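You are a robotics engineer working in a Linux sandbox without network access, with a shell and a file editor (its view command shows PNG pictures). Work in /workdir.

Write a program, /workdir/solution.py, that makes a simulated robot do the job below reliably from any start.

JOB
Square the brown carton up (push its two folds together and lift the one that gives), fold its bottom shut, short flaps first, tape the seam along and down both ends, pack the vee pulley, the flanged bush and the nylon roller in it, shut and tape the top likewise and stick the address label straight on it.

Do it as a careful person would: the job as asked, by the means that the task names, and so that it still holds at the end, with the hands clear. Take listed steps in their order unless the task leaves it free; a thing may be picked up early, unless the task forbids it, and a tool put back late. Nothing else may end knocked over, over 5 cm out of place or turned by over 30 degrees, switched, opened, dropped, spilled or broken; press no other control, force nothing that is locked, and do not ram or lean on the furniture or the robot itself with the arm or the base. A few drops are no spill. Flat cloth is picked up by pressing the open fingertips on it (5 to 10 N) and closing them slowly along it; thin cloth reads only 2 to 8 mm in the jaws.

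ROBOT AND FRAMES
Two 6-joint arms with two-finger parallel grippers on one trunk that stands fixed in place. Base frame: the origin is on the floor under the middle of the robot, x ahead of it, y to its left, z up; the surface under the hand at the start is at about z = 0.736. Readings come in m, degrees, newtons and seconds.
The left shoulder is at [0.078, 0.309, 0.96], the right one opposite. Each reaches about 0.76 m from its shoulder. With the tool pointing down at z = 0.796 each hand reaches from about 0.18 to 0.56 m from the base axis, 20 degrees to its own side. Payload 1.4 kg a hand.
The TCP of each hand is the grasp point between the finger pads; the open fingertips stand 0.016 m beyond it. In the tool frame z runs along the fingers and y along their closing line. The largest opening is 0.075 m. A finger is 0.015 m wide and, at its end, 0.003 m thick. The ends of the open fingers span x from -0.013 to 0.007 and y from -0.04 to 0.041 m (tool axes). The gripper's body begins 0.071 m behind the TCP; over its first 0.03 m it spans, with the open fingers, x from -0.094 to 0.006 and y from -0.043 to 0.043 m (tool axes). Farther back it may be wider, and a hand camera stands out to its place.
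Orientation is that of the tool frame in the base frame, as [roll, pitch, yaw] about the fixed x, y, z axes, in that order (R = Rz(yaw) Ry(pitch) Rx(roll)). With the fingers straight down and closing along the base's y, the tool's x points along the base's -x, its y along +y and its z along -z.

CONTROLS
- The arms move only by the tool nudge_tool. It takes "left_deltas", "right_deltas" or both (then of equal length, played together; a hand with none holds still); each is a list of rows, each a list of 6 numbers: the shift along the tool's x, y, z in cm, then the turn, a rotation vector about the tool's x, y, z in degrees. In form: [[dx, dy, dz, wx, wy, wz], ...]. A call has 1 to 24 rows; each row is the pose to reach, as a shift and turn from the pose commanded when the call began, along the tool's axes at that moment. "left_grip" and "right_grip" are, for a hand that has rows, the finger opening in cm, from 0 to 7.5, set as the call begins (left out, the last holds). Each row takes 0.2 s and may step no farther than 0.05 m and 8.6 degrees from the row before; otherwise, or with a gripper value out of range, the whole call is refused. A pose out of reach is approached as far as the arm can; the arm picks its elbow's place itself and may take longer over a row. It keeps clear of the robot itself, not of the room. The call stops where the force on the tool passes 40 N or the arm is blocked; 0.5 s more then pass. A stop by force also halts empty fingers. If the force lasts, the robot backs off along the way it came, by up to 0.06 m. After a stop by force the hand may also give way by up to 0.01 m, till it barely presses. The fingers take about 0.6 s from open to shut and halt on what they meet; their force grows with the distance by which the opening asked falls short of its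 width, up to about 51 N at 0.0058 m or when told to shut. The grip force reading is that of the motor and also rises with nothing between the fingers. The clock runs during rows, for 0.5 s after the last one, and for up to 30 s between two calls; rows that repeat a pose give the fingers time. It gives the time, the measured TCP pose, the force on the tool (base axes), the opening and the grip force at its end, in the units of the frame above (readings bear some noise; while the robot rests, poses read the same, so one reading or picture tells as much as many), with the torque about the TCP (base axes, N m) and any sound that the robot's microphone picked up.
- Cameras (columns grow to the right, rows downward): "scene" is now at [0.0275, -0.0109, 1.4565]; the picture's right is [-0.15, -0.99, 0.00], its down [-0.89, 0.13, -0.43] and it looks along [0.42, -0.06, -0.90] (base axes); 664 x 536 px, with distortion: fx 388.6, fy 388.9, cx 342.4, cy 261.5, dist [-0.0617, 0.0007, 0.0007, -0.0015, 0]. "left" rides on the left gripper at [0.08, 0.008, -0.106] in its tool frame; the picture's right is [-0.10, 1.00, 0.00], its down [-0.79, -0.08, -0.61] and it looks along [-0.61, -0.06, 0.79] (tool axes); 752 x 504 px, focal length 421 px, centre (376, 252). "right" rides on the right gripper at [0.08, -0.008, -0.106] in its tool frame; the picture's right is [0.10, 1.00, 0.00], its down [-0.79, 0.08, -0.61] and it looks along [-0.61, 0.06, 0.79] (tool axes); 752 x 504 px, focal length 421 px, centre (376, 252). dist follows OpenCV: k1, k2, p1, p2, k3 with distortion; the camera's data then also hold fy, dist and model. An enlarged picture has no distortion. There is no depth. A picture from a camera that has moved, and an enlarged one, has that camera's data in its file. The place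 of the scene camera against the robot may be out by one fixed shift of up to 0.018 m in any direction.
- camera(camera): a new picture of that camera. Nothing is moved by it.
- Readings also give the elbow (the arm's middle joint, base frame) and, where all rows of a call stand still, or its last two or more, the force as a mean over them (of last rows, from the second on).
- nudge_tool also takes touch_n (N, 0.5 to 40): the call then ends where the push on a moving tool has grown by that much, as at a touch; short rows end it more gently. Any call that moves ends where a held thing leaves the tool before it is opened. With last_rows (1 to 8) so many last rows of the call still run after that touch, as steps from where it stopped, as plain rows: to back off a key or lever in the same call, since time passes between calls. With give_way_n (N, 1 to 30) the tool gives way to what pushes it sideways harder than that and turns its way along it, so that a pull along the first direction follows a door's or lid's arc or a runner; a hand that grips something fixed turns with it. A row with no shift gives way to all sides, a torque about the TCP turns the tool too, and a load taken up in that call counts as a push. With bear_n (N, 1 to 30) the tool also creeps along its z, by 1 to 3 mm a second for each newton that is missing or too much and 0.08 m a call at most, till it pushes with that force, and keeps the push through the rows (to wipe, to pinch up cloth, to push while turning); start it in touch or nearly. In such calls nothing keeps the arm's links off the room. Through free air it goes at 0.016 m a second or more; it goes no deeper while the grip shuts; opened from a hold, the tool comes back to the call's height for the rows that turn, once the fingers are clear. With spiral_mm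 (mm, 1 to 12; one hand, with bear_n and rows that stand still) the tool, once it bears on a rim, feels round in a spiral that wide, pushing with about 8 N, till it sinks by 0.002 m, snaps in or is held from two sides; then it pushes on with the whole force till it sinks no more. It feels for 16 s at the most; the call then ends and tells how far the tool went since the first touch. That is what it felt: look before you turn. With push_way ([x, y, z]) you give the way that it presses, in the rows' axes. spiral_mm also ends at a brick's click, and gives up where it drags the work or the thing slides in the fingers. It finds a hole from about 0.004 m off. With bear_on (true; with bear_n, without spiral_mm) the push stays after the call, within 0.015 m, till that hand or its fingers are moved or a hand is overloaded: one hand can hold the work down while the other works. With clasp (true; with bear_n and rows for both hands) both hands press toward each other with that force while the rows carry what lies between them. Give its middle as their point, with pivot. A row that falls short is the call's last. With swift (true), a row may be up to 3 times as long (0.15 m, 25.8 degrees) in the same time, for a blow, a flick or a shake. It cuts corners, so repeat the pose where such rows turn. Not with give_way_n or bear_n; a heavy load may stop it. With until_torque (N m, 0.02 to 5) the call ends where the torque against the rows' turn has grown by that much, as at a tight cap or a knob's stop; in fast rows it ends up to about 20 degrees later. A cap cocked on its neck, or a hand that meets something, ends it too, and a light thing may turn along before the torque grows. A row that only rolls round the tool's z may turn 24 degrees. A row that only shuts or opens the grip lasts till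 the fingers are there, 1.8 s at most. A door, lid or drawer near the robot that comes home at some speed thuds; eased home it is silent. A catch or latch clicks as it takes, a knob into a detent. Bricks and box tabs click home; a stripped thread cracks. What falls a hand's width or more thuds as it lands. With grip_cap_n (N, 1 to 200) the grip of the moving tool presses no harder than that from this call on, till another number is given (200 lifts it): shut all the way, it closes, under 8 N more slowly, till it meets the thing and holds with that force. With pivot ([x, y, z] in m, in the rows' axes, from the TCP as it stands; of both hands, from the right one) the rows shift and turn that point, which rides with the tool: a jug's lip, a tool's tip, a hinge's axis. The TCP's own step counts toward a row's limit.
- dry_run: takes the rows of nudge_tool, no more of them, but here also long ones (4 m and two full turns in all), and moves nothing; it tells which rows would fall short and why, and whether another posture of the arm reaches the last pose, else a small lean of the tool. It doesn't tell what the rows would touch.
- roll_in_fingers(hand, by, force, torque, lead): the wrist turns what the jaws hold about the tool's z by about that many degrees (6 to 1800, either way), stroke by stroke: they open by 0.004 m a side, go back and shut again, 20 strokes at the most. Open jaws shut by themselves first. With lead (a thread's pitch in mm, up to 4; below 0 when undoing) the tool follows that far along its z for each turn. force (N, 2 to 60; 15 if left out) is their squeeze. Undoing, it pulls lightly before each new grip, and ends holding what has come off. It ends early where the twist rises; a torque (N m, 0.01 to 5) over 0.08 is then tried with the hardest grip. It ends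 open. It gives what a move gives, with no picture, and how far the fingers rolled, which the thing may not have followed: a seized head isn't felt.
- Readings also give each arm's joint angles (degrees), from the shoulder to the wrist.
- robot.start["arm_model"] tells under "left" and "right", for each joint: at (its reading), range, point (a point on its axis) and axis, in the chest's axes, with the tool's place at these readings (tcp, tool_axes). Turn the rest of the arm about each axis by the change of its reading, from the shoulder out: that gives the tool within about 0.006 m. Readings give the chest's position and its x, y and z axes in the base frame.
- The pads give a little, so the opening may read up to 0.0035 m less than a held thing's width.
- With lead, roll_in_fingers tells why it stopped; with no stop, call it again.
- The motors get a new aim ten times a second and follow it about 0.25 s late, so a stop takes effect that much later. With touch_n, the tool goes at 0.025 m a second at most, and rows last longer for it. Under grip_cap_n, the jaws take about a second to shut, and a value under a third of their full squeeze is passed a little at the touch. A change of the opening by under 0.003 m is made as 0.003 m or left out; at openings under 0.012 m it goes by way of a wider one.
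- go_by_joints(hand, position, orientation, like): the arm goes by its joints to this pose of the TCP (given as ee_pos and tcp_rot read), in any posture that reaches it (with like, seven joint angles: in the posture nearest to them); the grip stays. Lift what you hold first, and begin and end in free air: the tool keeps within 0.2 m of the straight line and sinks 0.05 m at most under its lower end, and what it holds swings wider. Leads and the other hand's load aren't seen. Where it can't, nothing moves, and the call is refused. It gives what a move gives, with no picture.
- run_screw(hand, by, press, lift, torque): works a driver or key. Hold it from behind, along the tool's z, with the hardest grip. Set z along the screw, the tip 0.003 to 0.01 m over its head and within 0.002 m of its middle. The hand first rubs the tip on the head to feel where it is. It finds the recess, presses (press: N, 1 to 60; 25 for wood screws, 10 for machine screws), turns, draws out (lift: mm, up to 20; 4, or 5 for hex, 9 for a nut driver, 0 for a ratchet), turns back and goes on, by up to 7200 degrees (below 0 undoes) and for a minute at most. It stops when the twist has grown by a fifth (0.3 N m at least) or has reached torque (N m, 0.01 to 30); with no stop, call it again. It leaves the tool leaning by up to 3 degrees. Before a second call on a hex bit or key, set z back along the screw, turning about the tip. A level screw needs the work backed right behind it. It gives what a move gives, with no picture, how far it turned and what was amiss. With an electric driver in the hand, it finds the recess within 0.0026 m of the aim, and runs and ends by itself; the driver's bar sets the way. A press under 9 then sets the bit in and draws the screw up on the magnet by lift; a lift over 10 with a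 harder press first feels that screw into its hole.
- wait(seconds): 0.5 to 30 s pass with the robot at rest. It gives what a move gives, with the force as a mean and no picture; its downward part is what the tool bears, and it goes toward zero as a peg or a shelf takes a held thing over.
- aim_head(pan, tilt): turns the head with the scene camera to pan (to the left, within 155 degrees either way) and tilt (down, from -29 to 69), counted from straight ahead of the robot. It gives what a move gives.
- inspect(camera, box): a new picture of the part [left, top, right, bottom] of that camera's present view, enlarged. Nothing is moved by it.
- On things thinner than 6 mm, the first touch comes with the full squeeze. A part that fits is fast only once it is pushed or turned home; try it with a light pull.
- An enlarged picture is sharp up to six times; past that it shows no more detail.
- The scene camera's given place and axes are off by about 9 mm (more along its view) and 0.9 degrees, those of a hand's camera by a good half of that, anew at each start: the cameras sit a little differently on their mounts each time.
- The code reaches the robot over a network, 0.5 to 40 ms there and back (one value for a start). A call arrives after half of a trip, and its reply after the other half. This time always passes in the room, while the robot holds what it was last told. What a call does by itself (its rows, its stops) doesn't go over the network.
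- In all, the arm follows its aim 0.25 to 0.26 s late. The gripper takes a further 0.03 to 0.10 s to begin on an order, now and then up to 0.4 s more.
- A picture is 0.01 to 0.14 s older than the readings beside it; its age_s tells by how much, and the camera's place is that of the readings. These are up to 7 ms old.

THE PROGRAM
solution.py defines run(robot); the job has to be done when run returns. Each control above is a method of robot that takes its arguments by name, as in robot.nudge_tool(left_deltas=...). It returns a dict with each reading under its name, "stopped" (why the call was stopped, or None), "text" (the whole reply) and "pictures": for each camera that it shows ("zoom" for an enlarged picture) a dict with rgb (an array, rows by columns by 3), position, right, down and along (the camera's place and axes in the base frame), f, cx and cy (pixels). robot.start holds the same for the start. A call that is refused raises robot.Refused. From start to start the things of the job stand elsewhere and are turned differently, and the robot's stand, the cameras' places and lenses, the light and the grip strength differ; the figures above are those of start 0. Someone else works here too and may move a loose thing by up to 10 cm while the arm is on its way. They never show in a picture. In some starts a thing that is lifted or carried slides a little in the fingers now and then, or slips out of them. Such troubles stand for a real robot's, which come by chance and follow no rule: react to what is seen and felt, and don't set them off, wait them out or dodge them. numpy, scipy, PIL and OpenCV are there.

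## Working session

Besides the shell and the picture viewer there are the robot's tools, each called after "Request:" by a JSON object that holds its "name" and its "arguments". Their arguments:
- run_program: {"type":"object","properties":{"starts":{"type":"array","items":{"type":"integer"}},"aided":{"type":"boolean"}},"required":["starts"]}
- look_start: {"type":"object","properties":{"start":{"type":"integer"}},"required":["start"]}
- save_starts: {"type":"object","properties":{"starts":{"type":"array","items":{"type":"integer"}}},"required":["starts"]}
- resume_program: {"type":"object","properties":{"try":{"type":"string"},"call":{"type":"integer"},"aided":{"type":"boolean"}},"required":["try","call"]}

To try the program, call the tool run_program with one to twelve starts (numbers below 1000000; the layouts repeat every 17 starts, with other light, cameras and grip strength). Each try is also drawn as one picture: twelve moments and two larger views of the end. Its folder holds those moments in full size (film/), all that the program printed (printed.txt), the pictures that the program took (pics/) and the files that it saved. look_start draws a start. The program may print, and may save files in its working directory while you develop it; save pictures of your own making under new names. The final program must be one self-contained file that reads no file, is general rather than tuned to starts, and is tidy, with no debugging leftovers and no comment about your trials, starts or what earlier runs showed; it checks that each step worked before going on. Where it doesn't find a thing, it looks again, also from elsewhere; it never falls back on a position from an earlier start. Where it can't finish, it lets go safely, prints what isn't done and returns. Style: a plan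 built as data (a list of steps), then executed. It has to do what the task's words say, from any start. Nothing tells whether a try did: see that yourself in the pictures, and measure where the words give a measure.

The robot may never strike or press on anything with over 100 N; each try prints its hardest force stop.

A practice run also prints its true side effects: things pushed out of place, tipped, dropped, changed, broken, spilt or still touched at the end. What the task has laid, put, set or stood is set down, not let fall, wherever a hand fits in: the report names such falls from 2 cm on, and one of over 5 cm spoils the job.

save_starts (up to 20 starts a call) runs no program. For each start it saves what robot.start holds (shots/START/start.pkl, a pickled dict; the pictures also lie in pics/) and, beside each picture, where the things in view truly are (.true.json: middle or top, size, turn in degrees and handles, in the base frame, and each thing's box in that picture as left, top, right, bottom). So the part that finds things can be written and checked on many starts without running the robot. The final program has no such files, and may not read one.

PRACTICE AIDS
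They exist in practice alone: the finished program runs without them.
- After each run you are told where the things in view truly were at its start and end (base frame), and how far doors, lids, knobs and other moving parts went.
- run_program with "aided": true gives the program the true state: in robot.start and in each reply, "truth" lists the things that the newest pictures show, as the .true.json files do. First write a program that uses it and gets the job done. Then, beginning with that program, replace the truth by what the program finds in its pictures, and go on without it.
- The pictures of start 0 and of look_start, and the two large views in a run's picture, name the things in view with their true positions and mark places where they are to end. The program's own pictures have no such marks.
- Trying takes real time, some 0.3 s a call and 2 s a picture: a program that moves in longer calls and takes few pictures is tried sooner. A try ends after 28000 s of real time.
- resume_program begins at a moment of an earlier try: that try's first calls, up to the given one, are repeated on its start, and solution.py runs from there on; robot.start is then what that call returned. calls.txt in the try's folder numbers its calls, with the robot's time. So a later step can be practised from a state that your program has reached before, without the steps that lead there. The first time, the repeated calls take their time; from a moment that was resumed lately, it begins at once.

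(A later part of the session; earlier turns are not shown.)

Request:
{"name": "run_program", "arguments": {"starts": [3011,3012,3013,3014,3015,3016,3017,3018,3019,3020,3021,3022]}}

```text
start 3011: the program ran to its end; ended at 1417 s after 708 calls; force stops 0; side effects: none; picture: runs/128_start3011/film.png
truly, at the start (base frame, m): vee pulley middle [0.494, 0.066, 0.749], turned 146.0 degrees; brown carton inside top [0.399, -0.102, 0.813], turned -128.0 degrees; flanged bush middle [0.532, 0.156, 0.75], turned 103.0 degrees; nylon roller middle [0.389, 0.07, 0.751], turned -55.0 degrees; address label middle [0.642, 0.051, 0.81], turned -98.0 degrees; brown carton back bottom flap middle [0.272, -0.192, 0.746], turned to 0.0 degrees (shut 90.0, open 0.0); brown carton front bottom flap middle [0.364, -0.074, 0.736], turned to 0.0 degrees (shut 90.0, open 0.0); brown carton left bottom flap middle [0.386, -0.053, 0.743], turned to 0.0 degrees (shut 90.0, open 0.0); brown carton back wall middle [0.339, -0.245, 0.746], turned to 178.0 degrees (shut 90.0, open 0.0); brown carton left wall middle [0.451, -0.104, 0.743], turned to 2.0 degrees (shut 90.0, open 0.0); brown carton back top flap middle [0.407, -0.299, 0.746], turned to 0.0 degrees (shut 90.0, open 0.0); brown carton front top flap middle [0.5, -0.181, 0.736], turned to 0.0 degrees (shut 90.0, open 0.0); brown carton left top flap middle [0.516, -0.155, 0.743], turned to 0.0 degrees (shut 90.0, open 0.0); top nut middle [0.446, 0.558, 0.742], turned 84.0 degrees; die spring middle [0.546, 0.507, 0.76], turned -96.0 degrees; strip guide middle [0.438, 0.715, 0.74], turned -90.0 degrees
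truly, at the end (base frame, m): brown carton middle [0.398, -0.176, 0.785], turned 138.0 degrees; nylon roller middle [0.413, -0.09, 0.758], turned -101.0 degrees; address label middle [0.47, -0.092, 0.835], turned -133.0 degrees; red tape gun middle [0.4, -0.515, 0.764], turned 11.0 degrees; top nut middle [0.446, 0.558, 0.742], turned 84.0 degrees; die spring middle [0.546, 0.507, 0.76], turned -96.0 degrees; backing plate middle [0.549, 0.628, 0.745], turned -99.0 degrees; headed punch middle [0.643, 0.562, 0.772], turned -96.0 degrees; strip guide middle [0.438, 0.715, 0.74], turned -90.0 degrees
truly, parts that move: brown carton back bottom flap turns from 90 (shut) to 0 (open) degrees: 0 at the start, -16.3 to 90.5 on the way, 90 at the end; brown carton front bottom flap turns from 90 (shut) to 0 (open) degrees: 0 at the start, -0.4 to 90.5 on the way, 90 at the end; brown carton left bottom flap turns from 90 (shut) to 0 (open) degrees: 0 at the start, -5.9 to 157 on the way, 89.7 at the end; brown carton back wall turns from 90 (shut) to 0 (open) degrees: 178 at the start, 45 to 178 on the way, 92.4 at the end; brown carton left wall turns from 90 (shut) to 0 (open) degrees: 2 at the start, 2 to 135 on the way, 87.6 at the end; brown carton back top flap turns from 90 (shut) to 0 (open) degrees: 0 at the start, -2.9 to 89.9 on the way, 89.8 at the end; brown carton front top flap turns from 90 (shut) to 0 (open) degrees: 0 at the start, -0.9 to 90.3 on the way, 90.2 at the end; brown carton left top flap turns from 90 (shut) to 0 (open) degrees: 0 at the start, -1.6 to 139.8 on the way, 89.9 at the end
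The carton is packed, taped and labelled.

start 3012: the program ran to its end; ended at 1298 s after 639 calls; force stops 0; side effects: none; picture: runs/128_start3012/film.png
truly, at the start (base frame, m): brown carton middle [0.385, -0.142, 0.738], turned -52.0 degrees; vee pulley middle [0.491, 0.166, 0.75], turned -12.0 degrees; brown carton inside top [0.352, -0.168, 0.814], turned -52.0 degrees; flanged bush middle [0.367, 0.164, 0.751], turned -21.0 degrees; nylon roller middle [0.445, 0.047, 0.752], turned -92.0 degrees; address label middle [0.592, 0.098, 0.811], turned -95.0 degrees; brown carton left bottom flap middle [0.302, -0.169, 0.744], turned to 0.0 degrees (shut 90.0, open 0.0); brown carton front bottom flap middle [0.317, -0.195, 0.738], turned to 0.0 degrees (shut 90.0, open 0.0); brown carton left wall middle [0.367, -0.118, 0.744], turned to 2.0 degrees (shut 90.0, open 0.0); brown carton left top flap middle [0.432, -0.068, 0.744], turned to 0.0 degrees (shut 90.0, open 0.0); brown carton front top flap middle [0.454, -0.089, 0.738], turned to 0.0 degrees (shut 90.0, open 0.0); brown carton back bottom flap middle [0.409, -0.314, 0.747], turned to 0.0 degrees (shut 90.0, open 0.0); brown carton back wall middle [0.477, -0.261, 0.747], turned to 178.0 degrees (shut 90.0, open 0.0); label feeder middle [0.625, 0.095, 0.773], turned -95.0 degrees; brown carton back top flap middle [0.546, -0.208, 0.747], turned to 0.0 degrees (shut 90.0, open 0.0); die spring middle [0.504, 0.461, 0.761], turned -92.0 degrees
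truly, at the end (base frame, m): brown carton middle [0.395, -0.172, 0.786], turned 139.0 degrees; nylon roller middle [0.41, -0.086, 0.759], turned -100.0 degrees; address label middle [0.464, -0.089, 0.837], turned -133.0 degrees; top nut middle [0.4, 0.504, 0.743], turned 88.0 degrees; die spring middle [0.504, 0.461, 0.761], turned -92.0 degrees; backing plate middle [0.498, 0.581, 0.746], turned -95.0 degrees; strip guide middle [0.381, 0.66, 0.741], turned -86.0 degrees; headed punch middle [0.596, 0.523, 0.773], turned -92.0 degrees; headed punch middle [0.598, 0.573, 0.773], turned -92.0 degrees; punch block middle [0.597, 0.548, 0.75], turned -92.0 degrees; red tape gun middle [0.548, -0.608, 0.765], turned 5.0 degrees
truly, parts that move: brown carton left bottom flap turns from 90 (shut) to 0 (open) degrees: 0 at the start, -4.5 to 158.6 on the way, 89.7 at the end; brown carton front bottom flap turns from 90 (shut) to 0 (open) degrees: 0 at the start, -0.4 to 90.5 on the way, 90 at the end; brown carton left wall turns from 90 (shut) to 0 (open) degrees: 2 at the start, 2 to 135 on the way, 87.6 at the end; brown carton left top flap turns from 90 (shut) to 0 (open) degrees: 0 at the start, -1.6 to 139.8 on the way, 89.9 at the end; brown carton front top flap turns from 90 (shut) to 0 (open) degrees: 0 at the start, -1.3 to 90.3 on the way, 90.2 at the end; brown carton back bottom flap turns from 90 (shut) to 0 (open) degrees: 0 at the start, -22.1 to 90.5 on the way, 90 at the end; brown carton back wall turns from 90 (shut) to 0 (open) degrees: 178 at the start, 45 to 178 on the way, 92.4 at the end; brown carton back top flap turns from 90 (shut) to 0 (open) degrees: 0 at the start, -1.3 to 89.3 on the way, 89.3 at the end
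The carton is packed, taped and labelled.

start 3013: the program ran to its end; ended at 1518 s after 761 calls; force stops 0; side effects: none; picture: runs/128_start3013/film.png
truly, at the start (base frame, m): brown carton middle [0.47, -0.172, 0.746], turned -72.0 degrees; vee pulley middle [0.386, 0.186, 0.759], turned 57.0 degrees; brown carton inside top [0.43, -0.185, 0.823], turned -72.0 degrees; flanged bush middle [0.326, 0.038, 0.76], turned -100.0 degrees; nylon roller middle [0.331, -0.042, 0.761], turned -72.0 degrees; address label middle [0.488, 0.109, 0.82], turned -93.0 degrees; brown carton left bottom flap middle [0.383, -0.168, 0.753], turned to 0.0 degrees (shut 90.0, open 0.0); brown carton front bottom flap middle [0.388, -0.198, 0.746], turned to 0.0 degrees (shut 90.0, open 0.0); top nut middle [0.342, 0.447, 0.752], turned 95.0 degrees; brown carton back bottom flap middle [0.433, -0.341, 0.755], turned to 0.0 degrees (shut 90.0, open 0.0); brown carton left wall middle [0.461, -0.143, 0.753], turned to 2.0 degrees (shut 90.0, open 0.0); die spring middle [0.45, 0.416, 0.77], turned -85.0 degrees; strip guide middle [0.304, 0.6, 0.75], turned -79.0 degrees; backing plate middle [0.43, 0.535, 0.755], turned -88.0 degrees; brown carton back wall middle [0.516, -0.315, 0.755], turned to 178.0 degrees (shut 90.0, open 0.0); brown carton left top flap middle [0.54, -0.118, 0.753], turned to 0.0 degrees (shut 90.0, open 0.0)
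truly, at the end (base frame, m): brown carton middle [0.35, -0.204, 0.794], turned 130.0 degrees; nylon roller middle [0.376, -0.121, 0.768], turned -62.0 degrees; address label middle [0.436, -0.129, 0.845], turned -141.0 degrees; top nut middle [0.342, 0.447, 0.752], turned 95.0 degrees; die spring middle [0.45, 0.416, 0.77], turned -85.0 degrees; backing plate middle [0.43, 0.535, 0.755], turned -88.0 degrees; headed punch middle [0.534, 0.489, 0.782], turned -85.0 degrees; strip guide middle [0.304, 0.6, 0.75], turned -79.0 degrees; headed punch middle [0.53, 0.539, 0.782], turned -85.0 degrees; punch block middle [0.532, 0.514, 0.759], turned -85.0 degrees; red tape gun middle [0.51, -0.629, 0.774], turned 5.0 degrees; brown carton front top flap middle [0.379, -0.179, 0.843], turned to 90.2 degrees (shut 90.0, open 0.0); brown carton left top flap middle [0.45, -0.206, 0.839], turned to 89.9 degrees (shut 90.0, open 0.0)
truly, parts that move: brown carton left bottom flap turns from 90 (shut) to 0 (open) degrees: 0 at the start, -4.8 to 159.7 on the way, 89.7 at the end; brown carton front bottom flap turns from 90 (shut) to 0 (open) degrees: 0 at the start, -0.3 to 90.5 on the way, 90 at the end; brown carton back bottom flap turns from 90 (shut) to 0 (open) degrees: 0 at the start, -17.4 to 90.1 on the way, 90 at the end; brown carton left wall turns from 90 (shut) to 0 (open) degrees: 2 at the start, 2 to 135 on the way, 87.5 at the end; brown carton back wall turns from 90 (shut) to 0 (open) degrees: 178 at the start, 45 to 178 on the way, 92.5 at the end; brown carton left top flap turns from 90 (shut) to 0 (open) degrees: 0 at the start, -1.1 to 139.8 on the way, 89.9 at the end; brown carton front top flap turns from 90 (shut) to 0 (open) degrees: 0 at the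 start, -1.7 to 90.3 on the way, 90.2 at the end; brown carton back top flap turns from 90 (shut) to 0 (open) degrees: 0 at the start, -1 to 89.4 on the way, 89.4 at the end
Attempt 1 to make room for the carton did not work: a thing has slipped out of the fingers.
Attempt 1 to pack the vee pulley did not work: the fingers missed the vee pulley.
The carton is packed, taped and labelled.

start 3014: the program ran to its end; ended at 1439 s after 733 calls; force stops 0; side effects: none; picture: runs/128_start3014/film.png
truly, at the start (base frame, m): brown carton middle [0.365, -0.149, 0.739], turned -80.0 degrees; vee pulley middle [0.61, -0.086, 0.751], turned -20.0 degrees; brown carton inside top [0.324, -0.156, 0.816], turned -80.0 degrees; flanged bush middle [0.465, 0.014, 0.752], turned 117.0 degrees; nylon roller middle [0.327, 0.071, 0.753], turned 84.0 degrees; address label middle [0.592, 0.102, 0.812], turned -99.0 degrees; brown carton left wall middle [0.36, -0.119, 0.745], turned to 2.0 degrees (shut 90.0, open 0.0); brown carton front bottom flap middle [0.28, -0.164, 0.739], turned to 0.0 degrees (shut 90.0, open 0.0); brown carton left bottom flap middle [0.279, -0.133, 0.745], turned to 0.0 degrees (shut 90.0, open 0.0); top nut middle [0.354, 0.498, 0.744], turned 96.0 degrees; brown carton back wall middle [0.391, -0.296, 0.748], turned to 178.0 degrees (shut 90.0, open 0.0); brown carton back bottom flap middle [0.306, -0.311, 0.748], turned to 0.0 degrees (shut 90.0, open 0.0); brown carton left top flap middle [0.441, -0.105, 0.745], turned to 0.0 degrees (shut 90.0, open 0.0); brown carton front top flap middle [0.45, -0.133, 0.739], turned to 0.0 degrees (shut 90.0, open 0.0); brown carton back top flap middle [0.476, -0.281, 0.748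], turned to 0.0 degrees (shut 90.0, open 0.0); die spring middle [0.463, 0.469, 0.762], turned -84.0 degrees
truly, at the end (base frame, m): brown carton middle [0.39, -0.128, 0.787], turned 139.0 degrees; nylon roller middle [0.404, -0.04, 0.76], turned 74.0 degrees; address label middle [0.46, -0.041, 0.837], turned -133.0 degrees; top nut middle [0.354, 0.498, 0.744], turned 96.0 degrees; die spring middle [0.463, 0.469, 0.762], turned -84.0 degrees; backing plate middle [0.441, 0.587, 0.747], turned -87.0 degrees; headed punch middle [0.546, 0.543, 0.775], turned -84.0 degrees; strip guide middle [0.313, 0.649, 0.743], turned -78.0 degrees; headed punch middle [0.54, 0.593, 0.775], turned -84.0 degrees; punch block middle [0.543, 0.568, 0.751], turned -84.0 degrees; red tape gun middle [0.543, -0.519, 0.766], turned 33.0 degrees
truly, parts that move: brown carton left wall turns from 90 (shut) to 0 (open) degrees: 2 at the start, 2 to 135 on the way, 87.5 at the end; brown carton front bottom flap turns from 90 (shut) to 0 (open) degrees: 0 at the start, 0 to 90.5 on the way, 90 at the end; brown carton left bottom flap turns from 90 (shut) to 0 (open) degrees: 0 at the start, -6 to 156.8 on the way, 89.7 at the end; brown carton back wall turns from 90 (shut) to 0 (open) degrees: 178 at the start, 45 to 178 on the way, 92.5 at the end; brown carton back bottom flap turns from 90 (shut) to 0 (open) degrees: 0 at the start, -20.6 to 90.5 on the way, 90 at the end; brown carton left top flap turns from 90 (shut) to 0 (open) degrees: 0 at the start, -1.2 to 139.8 on the way, 90 at the end; brown carton front top flap turns from 90 (shut) to 0 (open) degrees: 0 at the start, -1.7 to 90.4 on the way, 90.2 at the end; brown carton back top flap turns from 90 (shut) to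 0 (open) degrees: 0 at the start, -1.1 to 90.3 on the way, 90.3 at the end
Attempt 1 to tape the bottom did not work: the gun has slipped in the fingers.
Attempt 1 to pack the nylon roller did not work: a thing has slipped out of the fingers.
The carton is packed, taped and labelled.

start 3015: the program ran to its end; ended at 1531 s after 749 calls; force stops 0; side effects: none; picture: runs/128_start3015/film.png
truly, at the start (base frame, m): brown carton middle [0.444, -0.187, 0.739], turned -96.0 degrees; vee pulley middle [0.332, 0.139, 0.751], turned -128.0 degrees; brown carton inside top [0.403, -0.182, 0.816], turned -96.0 degrees; flanged bush middle [0.434, 0.184, 0.752], turned 146.0 degrees; nylon roller middle [0.451, 0.069, 0.753], turned -34.0 degrees; address label middle [0.555, 0.074, 0.812], turned -75.0 degrees; brown carton left bottom flap middle [0.366, -0.148, 0.746], turned to 0.0 degrees (shut 90.0, open 0.0); brown carton front bottom flap middle [0.359, -0.178, 0.739], turned to 0.0 degrees (shut 90.0, open 0.0); top nut middle [0.378, 0.557, 0.744], turned 94.0 degrees; brown carton left wall middle [0.448, -0.157, 0.746], turned to 2.0 degrees (shut 90.0, open 0.0); die spring middle [0.485, 0.524, 0.762], turned -86.0 degrees; brown carton back bottom flap middle [0.343, -0.327, 0.748], turned to 0.0 degrees (shut 90.0, open 0.0); brown carton back wall middle [0.429, -0.336, 0.748], turned to 178.0 degrees (shut 90.0, open 0.0); brown carton left top flap middle [0.53, -0.165, 0.746], turned to 0.0 degrees (shut 90.0, open 0.0); brown carton front top flap middle [0.53, -0.196, 0.739], turned to 0.0 degrees (shut 90.0, open 0.0); backing plate middle [0.468, 0.643, 0.747], turned -89.0 degrees
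truly, at the end (base frame, m): brown carton middle [0.366, -0.244, 0.787], turned 138.0 degrees; nylon roller middle [0.381, -0.157, 0.76], turned -85.0 degrees; address label middle [0.437, -0.158, 0.837], turned -133.0 degrees; top nut middle [0.378, 0.557, 0.744], turned 94.0 degrees; die spring middle [0.485, 0.524, 0.762], turned -86.0 degrees; brown carton front top flap middle [0.392, -0.216, 0.835], turned to 90.2 degrees (shut 90.0, open 0.0); backing plate middle [0.468, 0.643, 0.747], turned -89.0 degrees; headed punch middle [0.571, 0.595, 0.775], turned -86.0 degrees; brown carton left top flap middle [0.465, -0.233, 0.832], turned to 90.0 degrees (shut 90.0, open 0.0); punch block middle [0.569, 0.62, 0.751], turned -86.0 degrees; brown carton left wall middle [0.495, -0.257, 0.787], turned to 87.5 degrees (shut 90.0, open 0.0); brown carton right top flap middle [0.366, -0.138, 0.832], turned to 90.0 degrees (shut 90.0, open 0.0)
truly, parts that move: brown carton left bottom flap turns from 90 (shut) to 0 (open) degrees: 0 at the start, -5.9 to 158.4 on the way, 89.7 at the end; brown carton front bottom flap turns from 90 (shut) to 0 (open) degrees: 0 at the start, 0 to 90.5 on the way, 90 at the end; brown carton left wall turns from 90 (shut) to 0 (open) degrees: 2 at the start, 2 to 135 on the way, 87.5 at the end; brown carton back bottom flap turns from 90 (shut) to 0 (open) degrees: 0 at the start, -18.3 to 90.5 on the way, 90 at the end; brown carton back wall turns from 90 (shut) to 0 (open) degrees: 178 at the start, 45 to 178 on the way, 92.5 at the end; brown carton left top flap turns from 90 (shut) to 0 (open) degrees: 0 at the start, -1.2 to 139.8 on the way, 90 at the end; brown carton front top flap turns from 90 (shut) to 0 (open)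 degrees: 0 at the start, -2 to 90.4 on the way, 90.2 at the end; brown carton back top flap turns from 90 (shut) to 0 (open) degrees: 0 at the start, -1.9 to 90.3 on the way, 90.3 at the end
Attempt 1 to push the carton's folds together and lift one did not work: the fold does not give.
The carton is packed, taped and labelled.

start 3016: the program ran to its end; ended at 1306 s after 650 calls; force stops 0; side effects: none; picture: runs/128_start3016/film.png
truly, at the start (base frame, m): brown carton middle [0.546, -0.172, 0.744], turned -127.0 degrees; vee pulley middle [0.346, 0.145, 0.756], turned -86.0 degrees; brown carton inside top [0.512, -0.147, 0.821], turned -127.0 degrees; flanged bush middle [0.533, 0.226, 0.757], turned 23.0 degrees; nylon roller middle [0.35, 0.004, 0.758], turned 23.0 degrees; address label middle [0.595, 0.102, 0.817], turned -92.0 degrees; brown carton back bottom flap middle [0.387, -0.241, 0.753], turned to 0.0 degrees (shut 90.0, open 0.0); brown carton right bottom flap middle [0.373, -0.267, 0.747], turned to -0.0 degrees (shut 90.0, open 0.0); brown carton front bottom flap middle [0.477, -0.121, 0.744], turned to 0.0 degrees (shut 90.0, open 0.0); brown carton left bottom flap middle [0.498, -0.099, 0.751], turned to 0.0 degrees (shut 90.0, open 0.0); brown carton back wall middle [0.457, -0.292, 0.753], turned to 178.0 degrees (shut 90.0, open 0.0); brown carton left wall middle [0.564, -0.148, 0.751], turned to 2.0 degrees (shut 90.0, open 0.0); brown carton back top flap middle [0.526, -0.344, 0.753], turned to 0.0 degrees (shut 90.0, open 0.0); label feeder middle [0.628, 0.101, 0.78], turned -92.0 degrees; brown carton front top flap middle [0.615, -0.224, 0.744], turned to 0.0 degrees (shut 90.0, open 0.0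); brown carton left top flap middle [0.63, -0.197, 0.751], turned to 0.0 degrees (shut 90.0, open 0.0)
truly, at the end (base frame, m): brown carton middle [0.378, -0.179, 0.792], turned 136.0 degrees; nylon roller middle [0.394, -0.097, 0.765], turned 67.0 degrees; address label middle [0.455, -0.095, 0.842], turned -134.0 degrees; top nut middle [0.434, 0.527, 0.749], turned 88.0 degrees; die spring middle [0.538, 0.484, 0.767], turned -92.0 degrees; red tape gun middle [0.479, -0.562, 0.771], turned 7.0 degrees; backing plate middle [0.532, 0.604, 0.752], turned -95.0 degrees; strip guide middle [0.414, 0.683, 0.748], turned -86.0 degrees; headed punch middle [0.63, 0.546, 0.78], turned -92.0 degrees; headed punch middle [0.631, 0.596, 0.78], turned -92.0 degrees; punch block middle [0.631, 0.571, 0.756], turned -92.0 degrees
truly, parts that move: brown carton back bottom flap turns from 90 (shut) to 0 (open) degrees: 0 at the start, -18.3 to 90.5 on the way, 90 at the end; brown carton right bottom flap turns from 90 (shut) to 0 (open) degrees: -0 at the start, -1.8 to 158.3 on the way, 89.7 at the end; brown carton front bottom flap turns from 90 (shut) to 0 (open) degrees: 0 at the start, -0.6 to 90.5 on the way, 90 at the end; brown carton left bottom flap turns from 90 (shut) to 0 (open) degrees: 0 at the start, -5.9 to 158.4 on the way, 89.7 at the end; brown carton back wall turns from 90 (shut) to 0 (open) degrees: 178 at the start, 45 to 178 on the way, 92.4 at the end; brown carton left wall turns from 90 (shut) to 0 (open) degrees: 2 at the start, 2 to 135 on the way, 87.6 at the end; brown carton back top flap turns from 90 (shut) to 0 (open) degrees: 0 at the start, -0.3 to 90.3 on the way, 90.3 at the end; brown carton front top flap turns from 90 (shut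) to 0 (open) degrees: 0 at the start, -2 to 90.3 on the way, 90.2 at the end
The carton is packed, taped and labelled.

start 3017: the program ran to its end; ended at 1350 s after 666 calls; force stops 0; side effects: none; picture: runs/128_start3017/film.png
truly, at the start (base frame, m): brown carton middle [0.426, -0.151, 0.733], turned -70.0 degrees; vee pulley middle [0.6, -0.032, 0.745], turned -5.0 degrees; brown carton inside top [0.386, -0.165, 0.81], turned -70.0 degrees; flanged bush middle [0.339, 0.172, 0.746], turned -66.0 degrees; nylon roller middle [0.383, 0.05, 0.747], turned 35.0 degrees; address label middle [0.515, 0.106, 0.806], turned -89.0 degrees; brown carton left bottom flap middle [0.338, -0.151, 0.74], turned to 0.0 degrees (shut 90.0, open 0.0); brown carton front bottom flap middle [0.344, -0.181, 0.733], turned to 0.0 degrees (shut 90.0, open 0.0); brown carton left wall middle [0.415, -0.123, 0.74], turned to 2.0 degrees (shut 90.0, open 0.0); brown carton back bottom flap middle [0.395, -0.321, 0.742], turned to 0.0 degrees (shut 90.0, open 0.0); brown carton left top flap middle [0.493, -0.095, 0.74], turned to 0.0 degrees (shut 90.0, open 0.0); brown carton front top flap middle [0.507, -0.122, 0.733], turned to 0.0 degrees (shut 90.0, open 0.0); brown carton back wall middle [0.477, -0.292, 0.742], turned to 178.0 degrees (shut 90.0, open 0.0); label feeder middle [0.548, 0.106, 0.769], turned -89.0 degrees; brown carton back top flap middle [0.558, -0.263, 0.742], turned to 0.0 degrees (shut 90.0, open 0.0)
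truly, at the end (base frame, m): brown carton middle [0.363, -0.191, 0.781], turned 132.0 degrees; nylon roller middle [0.383, -0.106, 0.754], turned 67.0 degrees; address label middle [0.438, -0.116, 0.831], turned -139.0 degrees; top nut middle [0.38, 0.518, 0.738], turned 89.0 degrees; die spring middle [0.485, 0.476, 0.756], turned -91.0 degrees; red tape gun middle [0.437, -0.493, 0.76], turned 14.0 degrees; backing plate middle [0.476, 0.596, 0.741], turned -94.0 degrees; headed punch middle [0.576, 0.54, 0.769], turned -91.0 degrees; headed punch middle [0.576, 0.59, 0.769], turned -91.0 degrees; punch block middle [0.576, 0.565, 0.745], turned -91.0 degrees
truly, parts that move: brown carton left bottom flap turns from 90 (shut) to 0 (open) degrees: 0 at the start, -6.5 to 157.2 on the way, 89.7 at the end; brown carton front bottom flap turns from 90 (shut) to 0 (open) degrees: 0 at the start, -0.9 to 90.5 on the way, 90 at the end; brown carton left wall turns from 90 (shut) to 0 (open) degrees: 2 at the start, 2 to 135 on the way, 87.6 at the end; brown carton back bottom flap turns from 90 (shut) to 0 (open) degrees: 0 at the start, -16.7 to 90.3 on the way, 90 at the end; brown carton left top flap turns from 90 (shut) to 0 (open) degrees: 0 at the start, -1.5 to 139.8 on the way, 89.9 at the end; brown carton front top flap turns from 90 (shut) to 0 (open) degrees: 0 at the start, -1.7 to 90.3 on the way, 90.2 at the end; brown carton back wall turns from 90 (shut) to 0 (open) degrees: 178 at the start, 45 to 178 on the way, 92.4 at the end; brown carton back top flap turns from 90 (shut) to 0 (open) degrees: 0 at the start, -1.2 to 90.2 on the way, 90.1 at the end
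The carton is packed, taped and labelled.

start 3018: the program ran to its end; ended at 1347 s after 678 calls; force stops 0; side effects: none; picture: runs/128_start3018/film.png
truly, at the start (base frame, m): brown carton middle [0.456, -0.157, 0.749], turned -87.0 degrees; vee pulley middle [0.459, 0.02, 0.761], turned -88.0 degrees; brown carton inside top [0.414, -0.159, 0.826], turned -87.0 degrees; flanged bush middle [0.425, 0.202, 0.762], turned 24.0 degrees; nylon roller middle [0.511, 0.093, 0.763], turned -66.0 degrees; address label middle [0.669, 0.163, 0.822], turned -121.0 degrees; brown carton left bottom flap middle [0.372, -0.131, 0.756], turned to 0.0 degrees (shut 90.0, open 0.0); brown carton front bottom flap middle [0.37, -0.162, 0.749], turned to 0.0 degrees (shut 90.0, open 0.0); brown carton left wall middle [0.454, -0.127, 0.756], turned to 2.0 degrees (shut 90.0, open 0.0); brown carton back bottom flap middle [0.378, -0.311, 0.758], turned to 0.0 degrees (shut 90.0, open 0.0); brown carton left top flap middle [0.536, -0.122, 0.756], turned to 0.0 degrees (shut 90.0, open 0.0); brown carton back wall middle [0.465, -0.306, 0.758], turned to 178.0 degrees (shut 90.0, open 0.0); brown carton front top flap middle [0.542, -0.152, 0.749], turned to 0.0 degrees (shut 90.0, open 0.0); top nut middle [0.504, 0.527, 0.754], turned 89.0 degrees; brown carton back top flap middle [0.551, -0.301, 0.758], turned to 0.0 degrees (shut 90.0, open 0.0); strip guide middle [0.482, 0.683, 0.753], turned -85.0 degrees
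truly, at the end (base frame, m): brown carton middle [0.439, -0.099, 0.797], turned 143.0 degrees; nylon roller middle [0.447, -0.014, 0.77], turned -74.0 degrees; address label middle [0.502, -0.009, 0.847], turned -127.0 degrees; top nut middle [0.504, 0.527, 0.754], turned 89.0 degrees; die spring middle [0.608, 0.485, 0.772], turned -91.0 degrees; strip guide middle [0.482, 0.683, 0.753], turned -85.0 degrees; backing plate middle [0.601, 0.605, 0.757], turned -94.0 degrees; red tape gun middle [0.586, -0.509, 0.776], turned 28.0 degrees
truly, parts that move: brown carton left bottom flap turns from 90 (shut) to 0 (open) degrees: 0 at the start, -5.1 to 158.9 on the way, 89.7 at the end; brown carton front bottom flap turns from 90 (shut) to 0 (open) degrees: 0 at the start, -0.2 to 90.5 on the way, 90 at the end; brown carton left wall turns from 90 (shut) to 0 (open) degrees: 2 at the start, 2 to 135 on the way, 87.5 at the end; brown carton back bottom flap turns from 90 (shut) to 0 (open) degrees: 0 at the start, -19.9 to 90.5 on the way, 90 at the end; brown carton left top flap turns from 90 (shut) to 0 (open) degrees: 0 at the start, -3.2 to 139.8 on the way, 89.9 at the end; brown carton back wall turns from 90 (shut) to 0 (open) degrees: 178 at the start, 45 to 178 on the way, 92.5 at the end; brown carton front top flap turns from 90 (shut) to 0 (open) degrees: 0 at the start, -0.8 to 90.3 on the way, 90.2 at the end; brown carton back top flap turns from 90 (shut) to 0 (open) degrees: 0 at the start, -1.5 to 90.2 on the way, 90.2 at the end
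Attempt 1 to pack the flanged bush did not work: a thing has slipped out of the fingers.
Attempt 1 to pack the nylon roller did not work: the fingers missed the nylon roller.
The carton is packed, taped and labelled.

start 3019: the program ran to its end; ended at 1309 s after 661 calls; force stops 0; side effects: none; picture: runs/128_start3019/film.png
truly, at the start (base frame, m): brown carton middle [0.444, -0.143, 0.736], turned -64.0 degrees; vee pulley middle [0.631, -0.001, 0.749], turned 40.0 degrees; brown carton inside top [0.406, -0.161, 0.813], turned -64.0 degrees; flanged bush middle [0.31, 0.046, 0.75], turned 29.0 degrees; nylon roller middle [0.485, 0.077, 0.751], turned -112.0 degrees; address label middle [0.642, 0.157, 0.81], turned -117.0 degrees; brown carton left bottom flap middle [0.356, -0.151, 0.743], turned to 0.0 degrees (shut 90.0, open 0.0); brown carton front bottom flap middle [0.366, -0.18, 0.736], turned to 0.0 degrees (shut 90.0, open 0.0); brown carton left wall middle [0.431, -0.115, 0.743], turned to 2.0 degrees (shut 90.0, open 0.0); top nut middle [0.416, 0.556, 0.742], turned 91.0 degrees; brown carton back bottom flap middle [0.431, -0.315, 0.746], turned to 0.0 degrees (shut 90.0, open 0.0); die spring middle [0.522, 0.518, 0.76], turned -89.0 degrees; brown carton left top flap middle [0.505, -0.079, 0.743], turned to 0.0 degrees (shut 90.0, open 0.0); brown carton front top flap middle [0.521, -0.105, 0.736], turned to 0.0 degrees (shut 90.0, open 0.0); brown carton back wall middle [0.509, -0.277, 0.746], turned to 178.0 degrees (shut 90.0, open 0.0); strip guide middle [0.388, 0.71, 0.74], turned -83.0 degrees
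truly, at the end (base frame, m): brown carton middle [0.402, -0.122, 0.785], turned 139.0 degrees; nylon roller middle [0.413, -0.038, 0.758], turned -84.0 degrees; address label middle [0.47, -0.035, 0.835], turned -131.0 degrees; top nut middle [0.416, 0.556, 0.742], turned 91.0 degrees; die spring middle [0.522, 0.518, 0.76], turned -89.0 degrees; red tape gun middle [0.505, -0.522, 0.764], turned -4.0 degrees; backing plate middle [0.509, 0.638, 0.745], turned -92.0 degrees; headed punch middle [0.611, 0.586, 0.772], turned -89.0 degrees; headed punch middle [0.609, 0.636, 0.772], turned -89.0 degrees; punch block middle [0.61, 0.611, 0.749], turned -89.0 degrees
truly, parts that move: brown carton left bottom flap turns from 90 (shut) to 0 (open) degrees: 0 at the start, -4.8 to 156.8 on the way, 89.7 at the end; brown carton front bottom flap turns from 90 (shut) to 0 (open) degrees: 0 at the start, -0.4 to 90.5 on the way, 90 at the end; brown carton left wall turns from 90 (shut) to 0 (open) degrees: 2 at the start, 2 to 135 on the way, 87.5 at the end; brown carton back bottom flap turns from 90 (shut) to 0 (open) degrees: 0 at the start, -19.9 to 90.5 on the way, 90 at the end; brown carton left top flap turns from 90 (shut) to 0 (open) degrees: 0 at the start, -1.5 to 139.8 on the way, 90 at the end; brown carton front top flap turns from 90 (shut) to 0 (open) degrees: 0 at the start, -0.9 to 90.3 on the way, 90.2 at the end; brown carton back wall turns from 90 (shut) to 0 (open) degrees: 178 at the start, 45 to 178 on the way, 92.5 at the end; brown carton back top flap turns from 90 (shut) to 0 (open) degrees: 0 at the start, -0.9 to 90.3 on the way, 90.3 at the end
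The carton is packed, taped and labelled.

start 3020: the program ran to its end; ended at 1355 s after 680 calls; force stops 0; side effects: none; picture: runs/128_start3020/film.png
truly, at the start (base frame, m): brown carton middle [0.49, -0.152, 0.751], turned -104.0 degrees; vee pulley middle [0.536, 0.012, 0.763], turned -84.0 degrees; brown carton inside top [0.45, -0.142, 0.828], turned -104.0 degrees; flanged bush middle [0.382, 0.175, 0.764], turned -149.0 degrees; nylon roller middle [0.461, 0.062, 0.765], turned 162.0 degrees; address label middle [0.643, 0.116, 0.825], turned -96.0 degrees; brown carton front bottom flap middle [0.407, -0.132, 0.751], turned to 0.0 degrees (shut 90.0, open 0.0); brown carton left bottom flap middle [0.417, -0.103, 0.758], turned to 0.0 degrees (shut 90.0, open 0.0); brown carton back bottom flap middle [0.371, -0.277, 0.76], turned to 0.0 degrees (shut 90.0, open 0.0); brown carton left wall middle [0.498, -0.123, 0.758], turned to 2.0 degrees (shut 90.0, open 0.0); brown carton back wall middle [0.455, -0.298, 0.76], turned to 178.0 degrees (shut 90.0, open 0.0); brown carton left top flap middle [0.578, -0.142, 0.758], turned to 0.0 degrees (shut 90.0, open 0.0); brown carton front top flap middle [0.574, -0.172, 0.751], turned to 0.0 degrees (shut 90.0, open 0.0); brown carton back top flap middle [0.539, -0.318, 0.76], turned to 0.0 degrees (shut 90.0, open 0.0); label feeder middle [0.676, 0.112, 0.787], turned -96.0 degrees
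truly, at the end (base frame, m): brown carton middle [0.431, -0.118, 0.799], turned 145.0 degrees; nylon roller middle [0.439, -0.03, 0.773], turned 160.0 degrees; address label middle [0.491, -0.023, 0.849], turned -124.0 degrees; top nut middle [0.468, 0.51, 0.756], turned 90.0 degrees; die spring middle [0.573, 0.47, 0.774], turned -90.0 degrees; strip guide middle [0.443, 0.665, 0.755], turned -84.0 degrees; red tape gun middle [0.53, -0.52, 0.778], turned 4.0 degrees; backing plate middle [0.563, 0.59, 0.759], turned -93.0 degrees; headed punch middle [0.663, 0.535, 0.787], turned -90.0 degrees; headed punch middle [0.663, 0.585, 0.787], turned -90.0 degrees
truly, parts that move: brown carton front bottom flap turns from 90 (shut) to 0 (open) degrees: 0 at the start, -0.1 to 90.5 on the way, 90 at the end; brown carton left bottom flap turns from 90 (shut) to 0 (open) degrees: 0 at the start, -4.7 to 158.6 on the way, 89.7 at the end; brown carton back bottom flap turns from 90 (shut) to 0 (open) degrees: 0 at the start, -18 to 90.5 on the way, 90 at the end; brown carton left wall turns from 90 (shut) to 0 (open) degrees: 2 at the start, 2 to 135 on the way, 87.4 at the end; brown carton back wall turns from 90 (shut) to 0 (open) degrees: 178 at the start, 45 to 178 on the way, 92.6 at the end; brown carton left top flap turns from 90 (shut) to 0 (open) degrees: 0 at the start, -1.6 to 139.8 on the way, 90 at the end; brown carton front top flap turns from 90 (shut) to 0 (open) degrees: 0 at the start, -0.6 to 90.3 on the way, 90.2 at the end; brown carton back top flap turns from 90 (shut) to 0 (open) degrees: 0 at the start, -0.2 to 90.3 on the way, 90.3 at the end
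Attempt 1 to tape the bottom did not work: the gun has slipped in the fingers.
The carton is packed, taped and labelled.

start 3021: the program ran to its end; ended at 1392 s after 680 calls; force stops 0; side effects: none; picture: runs/128_start3021/film.png
truly, at the start (base frame, m): brown carton middle [0.472, -0.193, 0.735], turned -87.0 degrees; vee pulley middle [0.498, 0.153, 0.747], turned -44.0 degrees; brown carton inside top [0.43, -0.195, 0.811], turned -87.0 degrees; flanged bush middle [0.332, 0.113, 0.748], turned -139.0 degrees; nylon roller middle [0.595, -0.037, 0.749], turned 109.0 degrees; address label middle [0.587, 0.068, 0.808], turned -87.0 degrees; top nut middle [0.394, 0.479, 0.74], turned 93.0 degrees; die spring middle [0.5, 0.444, 0.758], turned -87.0 degrees; backing plate middle [0.484, 0.563, 0.743], turned -90.0 degrees; strip guide middle [0.361, 0.632, 0.738], turned -81.0 degrees; brown carton left bottom flap middle [0.388, -0.167, 0.741], turned to 0.0 degrees (shut 90.0, open 0.0); headed punch middle [0.587, 0.513, 0.77], turned -87.0 degrees; brown carton front bottom flap middle [0.386, -0.198, 0.735], turned to 0.0 degrees (shut 90.0, open 0.0); headed punch middle [0.585, 0.563, 0.77], turned -87.0 degrees; punch block middle [0.586, 0.538, 0.747], turned -87.0 degrees; brown carton left wall middle [0.471, -0.163, 0.741], turned to 2.0 degrees (shut 90.0, open 0.0)
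truly, at the end (base frame, m): brown carton middle [0.366, -0.204, 0.783], turned 139.0 degrees; nylon roller middle [0.378, -0.116, 0.756], turned 93.0 degrees; address label middle [0.438, -0.118, 0.833], turned -130.0 degrees; top nut middle [0.394, 0.479, 0.74], turned 93.0 degrees; die spring middle [0.5, 0.444, 0.758], turned -87.0 degrees; backing plate middle [0.484, 0.563, 0.743], turned -90.0 degrees; strip guide middle [0.361, 0.632, 0.738], turned -81.0 degrees; headed punch middle [0.587, 0.513, 0.77], turned -87.0 degrees; headed punch middle [0.585, 0.563, 0.77], turned -87.0 degrees; punch block middle [0.586, 0.538, 0.747], turned -87.0 degrees; red tape gun middle [0.526, -0.603, 0.762], turned 12.0 degrees; brown carton front top flap middle [0.391, -0.176, 0.831], turned to 90.2 degrees (shut 90.0, open 0.0); brown carton left top flap middle [0.465, -0.191, 0.827], turned to 90.0 degrees (shut 90.0, open 0.0)
truly, parts that move: brown carton left bottom flap turns from 90 (shut) to 0 (open) degrees: 0 at the start, -4 to 158.7 on the way, 89.7 at the end; brown carton front bottom flap turns from 90 (shut) to 0 (open) degrees: 0 at the start, 0 to 90.5 on the way, 90 at the end; brown carton left wall turns from 90 (shut) to 0 (open) degrees: 2 at the start, 2 to 135 on the way, 87.5 at the end; brown carton back bottom flap turns from 90 (shut) to 0 (open) degrees: 0 at the start, -21.3 to 90.5 on the way, 90 at the end; brown carton back wall turns from 90 (shut) to 0 (open) degrees: 178 at the start, 45 to 178 on the way, 92.5 at the end; brown carton left top flap turns from 90 (shut) to 0 (open) degrees: 0 at the start, -1.1 to 139.8 on the way, 90 at the end; brown carton front top flap turns from 90 (shut) to 0 (open) degrees: 0 at the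 start, -1.8 to 90.3 on the way, 90.2 at the end; brown carton back top flap turns from 90 (shut) to 0 (open) degrees: 0 at the start, -0.3 to 90.3 on the way, 90.3 at the end
The carton is packed, taped and labelled.

start 3022: the program ran to its end; ended at 1348 s after 673 calls; force stops 0; side effects: none; picture: runs/128_start3022/film.png
truly, at the start (base frame, m): brown carton middle [0.385, -0.176, 0.737], turned -78.0 degrees; vee pulley middle [0.522, 0.014, 0.749], turned -162.0 degrees; brown carton inside top [0.344, -0.185, 0.814], turned -78.0 degrees; flanged bush middle [0.355, 0.097, 0.75], turned 72.0 degrees; nylon roller middle [0.602, 0.048, 0.751], turned -131.0 degrees; address label middle [0.466, 0.186, 0.81], turned -70.0 degrees; brown carton left bottom flap middle [0.298, -0.164, 0.743], turned to 0.0 degrees (shut 90.0, open 0.0); brown carton front bottom flap middle [0.301, -0.194, 0.737], turned to 0.0 degrees (shut 90.0, open 0.0); brown carton left wall middle [0.379, -0.146, 0.743], turned to 2.0 degrees (shut 90.0, open 0.0); brown carton back bottom flap middle [0.333, -0.341, 0.746], turned to 0.0 degrees (shut 90.0, open 0.0); brown carton back wall middle [0.418, -0.322, 0.746], turned to 178.0 degrees (shut 90.0, open 0.0); brown carton left top flap middle [0.459, -0.129, 0.743], turned to 0.0 degrees (shut 90.0, open 0.0); brown carton front top flap middle [0.47, -0.157, 0.737], turned to 0.0 degrees (shut 90.0, open 0.0); brown carton back top flap middle [0.502, -0.304, 0.746], turned to 0.0 degrees (shut 90.0, open 0.0); label feeder middle [0.497, 0.198, 0.773], turned -70.0 degrees
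truly, at the end (base frame, m): brown carton middle [0.39, -0.179, 0.785], turned 140.0 degrees; nylon roller middle [0.398, -0.094, 0.758], turned -85.0 degrees; address label middle [0.459, -0.093, 0.835], turned -130.0 degrees; die spring middle [0.45, 0.508, 0.76], turned -86.0 degrees; top nut middle [0.343, 0.54, 0.742], turned 94.0 degrees; headed punch middle [0.535, 0.579, 0.773], turned -86.0 degrees; backing plate middle [0.432, 0.627, 0.745], turned -89.0 degrees; label feeder middle [0.497, 0.197, 0.773], turned -70.0 degrees; headed punch middle [0.532, 0.629, 0.773], turned -86.0 degrees; punch block middle [0.533, 0.604, 0.749], turned -86.0 degrees; red tape gun middle [0.511, -0.582, 0.764], turned 16.0 degrees; strip guide middle [0.306, 0.693, 0.741], turned -80.0 degrees
truly, parts that move: brown carton left bottom flap turns from 90 (shut) to 0 (open) degrees: 0 at the start, -3.6 to 158.7 on the way, 89.7 at the end; brown carton front bottom flap turns from 90 (shut) to 0 (open) degrees: 0 at the start, -0.9 to 90.5 on the way, 90 at the end; brown carton left wall turns from 90 (shut) to 0 (open) degrees: 2 at the start, 2 to 135 on the way, 87.5 at the end; brown carton back bottom flap turns from 90 (shut) to 0 (open) degrees: 0 at the start, -19.5 to 90.5 on the way, 90 at the end; brown carton back wall turns from 90 (shut) to 0 (open) degrees: 178 at the start, 45 to 178 on the way, 92.5 at the end; brown carton left top flap turns from 90 (shut) to 0 (open) degrees: 0 at the start, -1.1 to 139.8 on the way, 90 at the end; brown carton front top flap turns from 90 (shut) to 0 (open) degrees: 0 at the start, -1.1 to 90.3 on the way, 90.2 at the end; brown carton back top flap turns from 90 (shut) to 0 (open) degrees: 0 at the start, -0.8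 to 90.3 on the way, 90.3 at the end
The carton is packed, taped and labelled.
```

```bash
cd /workdir && cat dev/sheet.py; python3 dev/sheet.py 128 0 6 && cp my/a.png my/s128a.png && python3 dev/sheet.py 128 6 12 && cp my/a.png my/s128b.png
```

```text
"""sheet.py RUN: per try, bottom seam, its far end, the packed parts, top seam, its far end, the label -> my/a.png"""
import sys, glob, os, cv2, numpy as np
rows=[]
for d in sorted(glob.glob(f'/workdir/runs/{int(sys.argv[1]):03d}_start*'))[slice(*map(int,sys.argv[2:4])) if sys.argv[2:] else slice(None)]:
    P=sorted((int(os.path.basename(p).split('_')[0]),os.path.basename(p).split('_')[1][:-4],p) for p in glob.glob(d+'/pics/*.png'))
    far=[i for i in range(3,len(P)) if P[i][1]=='right' and P[i-1][1]==P[i-2][1]=='zoom' and P[i][0]-P[i-1][0]<=6 and P[i][0]>250]
    lastleft=max(i for i in range(len(P)) if P[i][1]=='left')
    b=max([i for i in far if i<lastleft] or [1]); t=max(far or [1])
    row=[]
    for i in (b-1,b,min(lastleft+2,len(P)-1),t-1,t,len(P)-1):
        im=cv2.imread(P[i][2]); im=cv2.resize(im,(round(im.shape[1]*215/im.shape[0]),215),interpolation=cv2.INTER_AREA)
        im=np.clip(im*(125/max(im.mean(),60)),0,255).astype(np.uint8); row.append(im)
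    row=np.hstack(row); cv2.putText(row,d.split('start')[-1],(4,20),0,0.7,(0,0,255),2); rows.append(row)
w=max(r.shape[1] for r in rows)
cv2.imwrite('/workdir/my/a.png',np.vstack([np.pad(r,((0,2),(0,w-r.shape[1]),(0,0))) for r in rows]))
```

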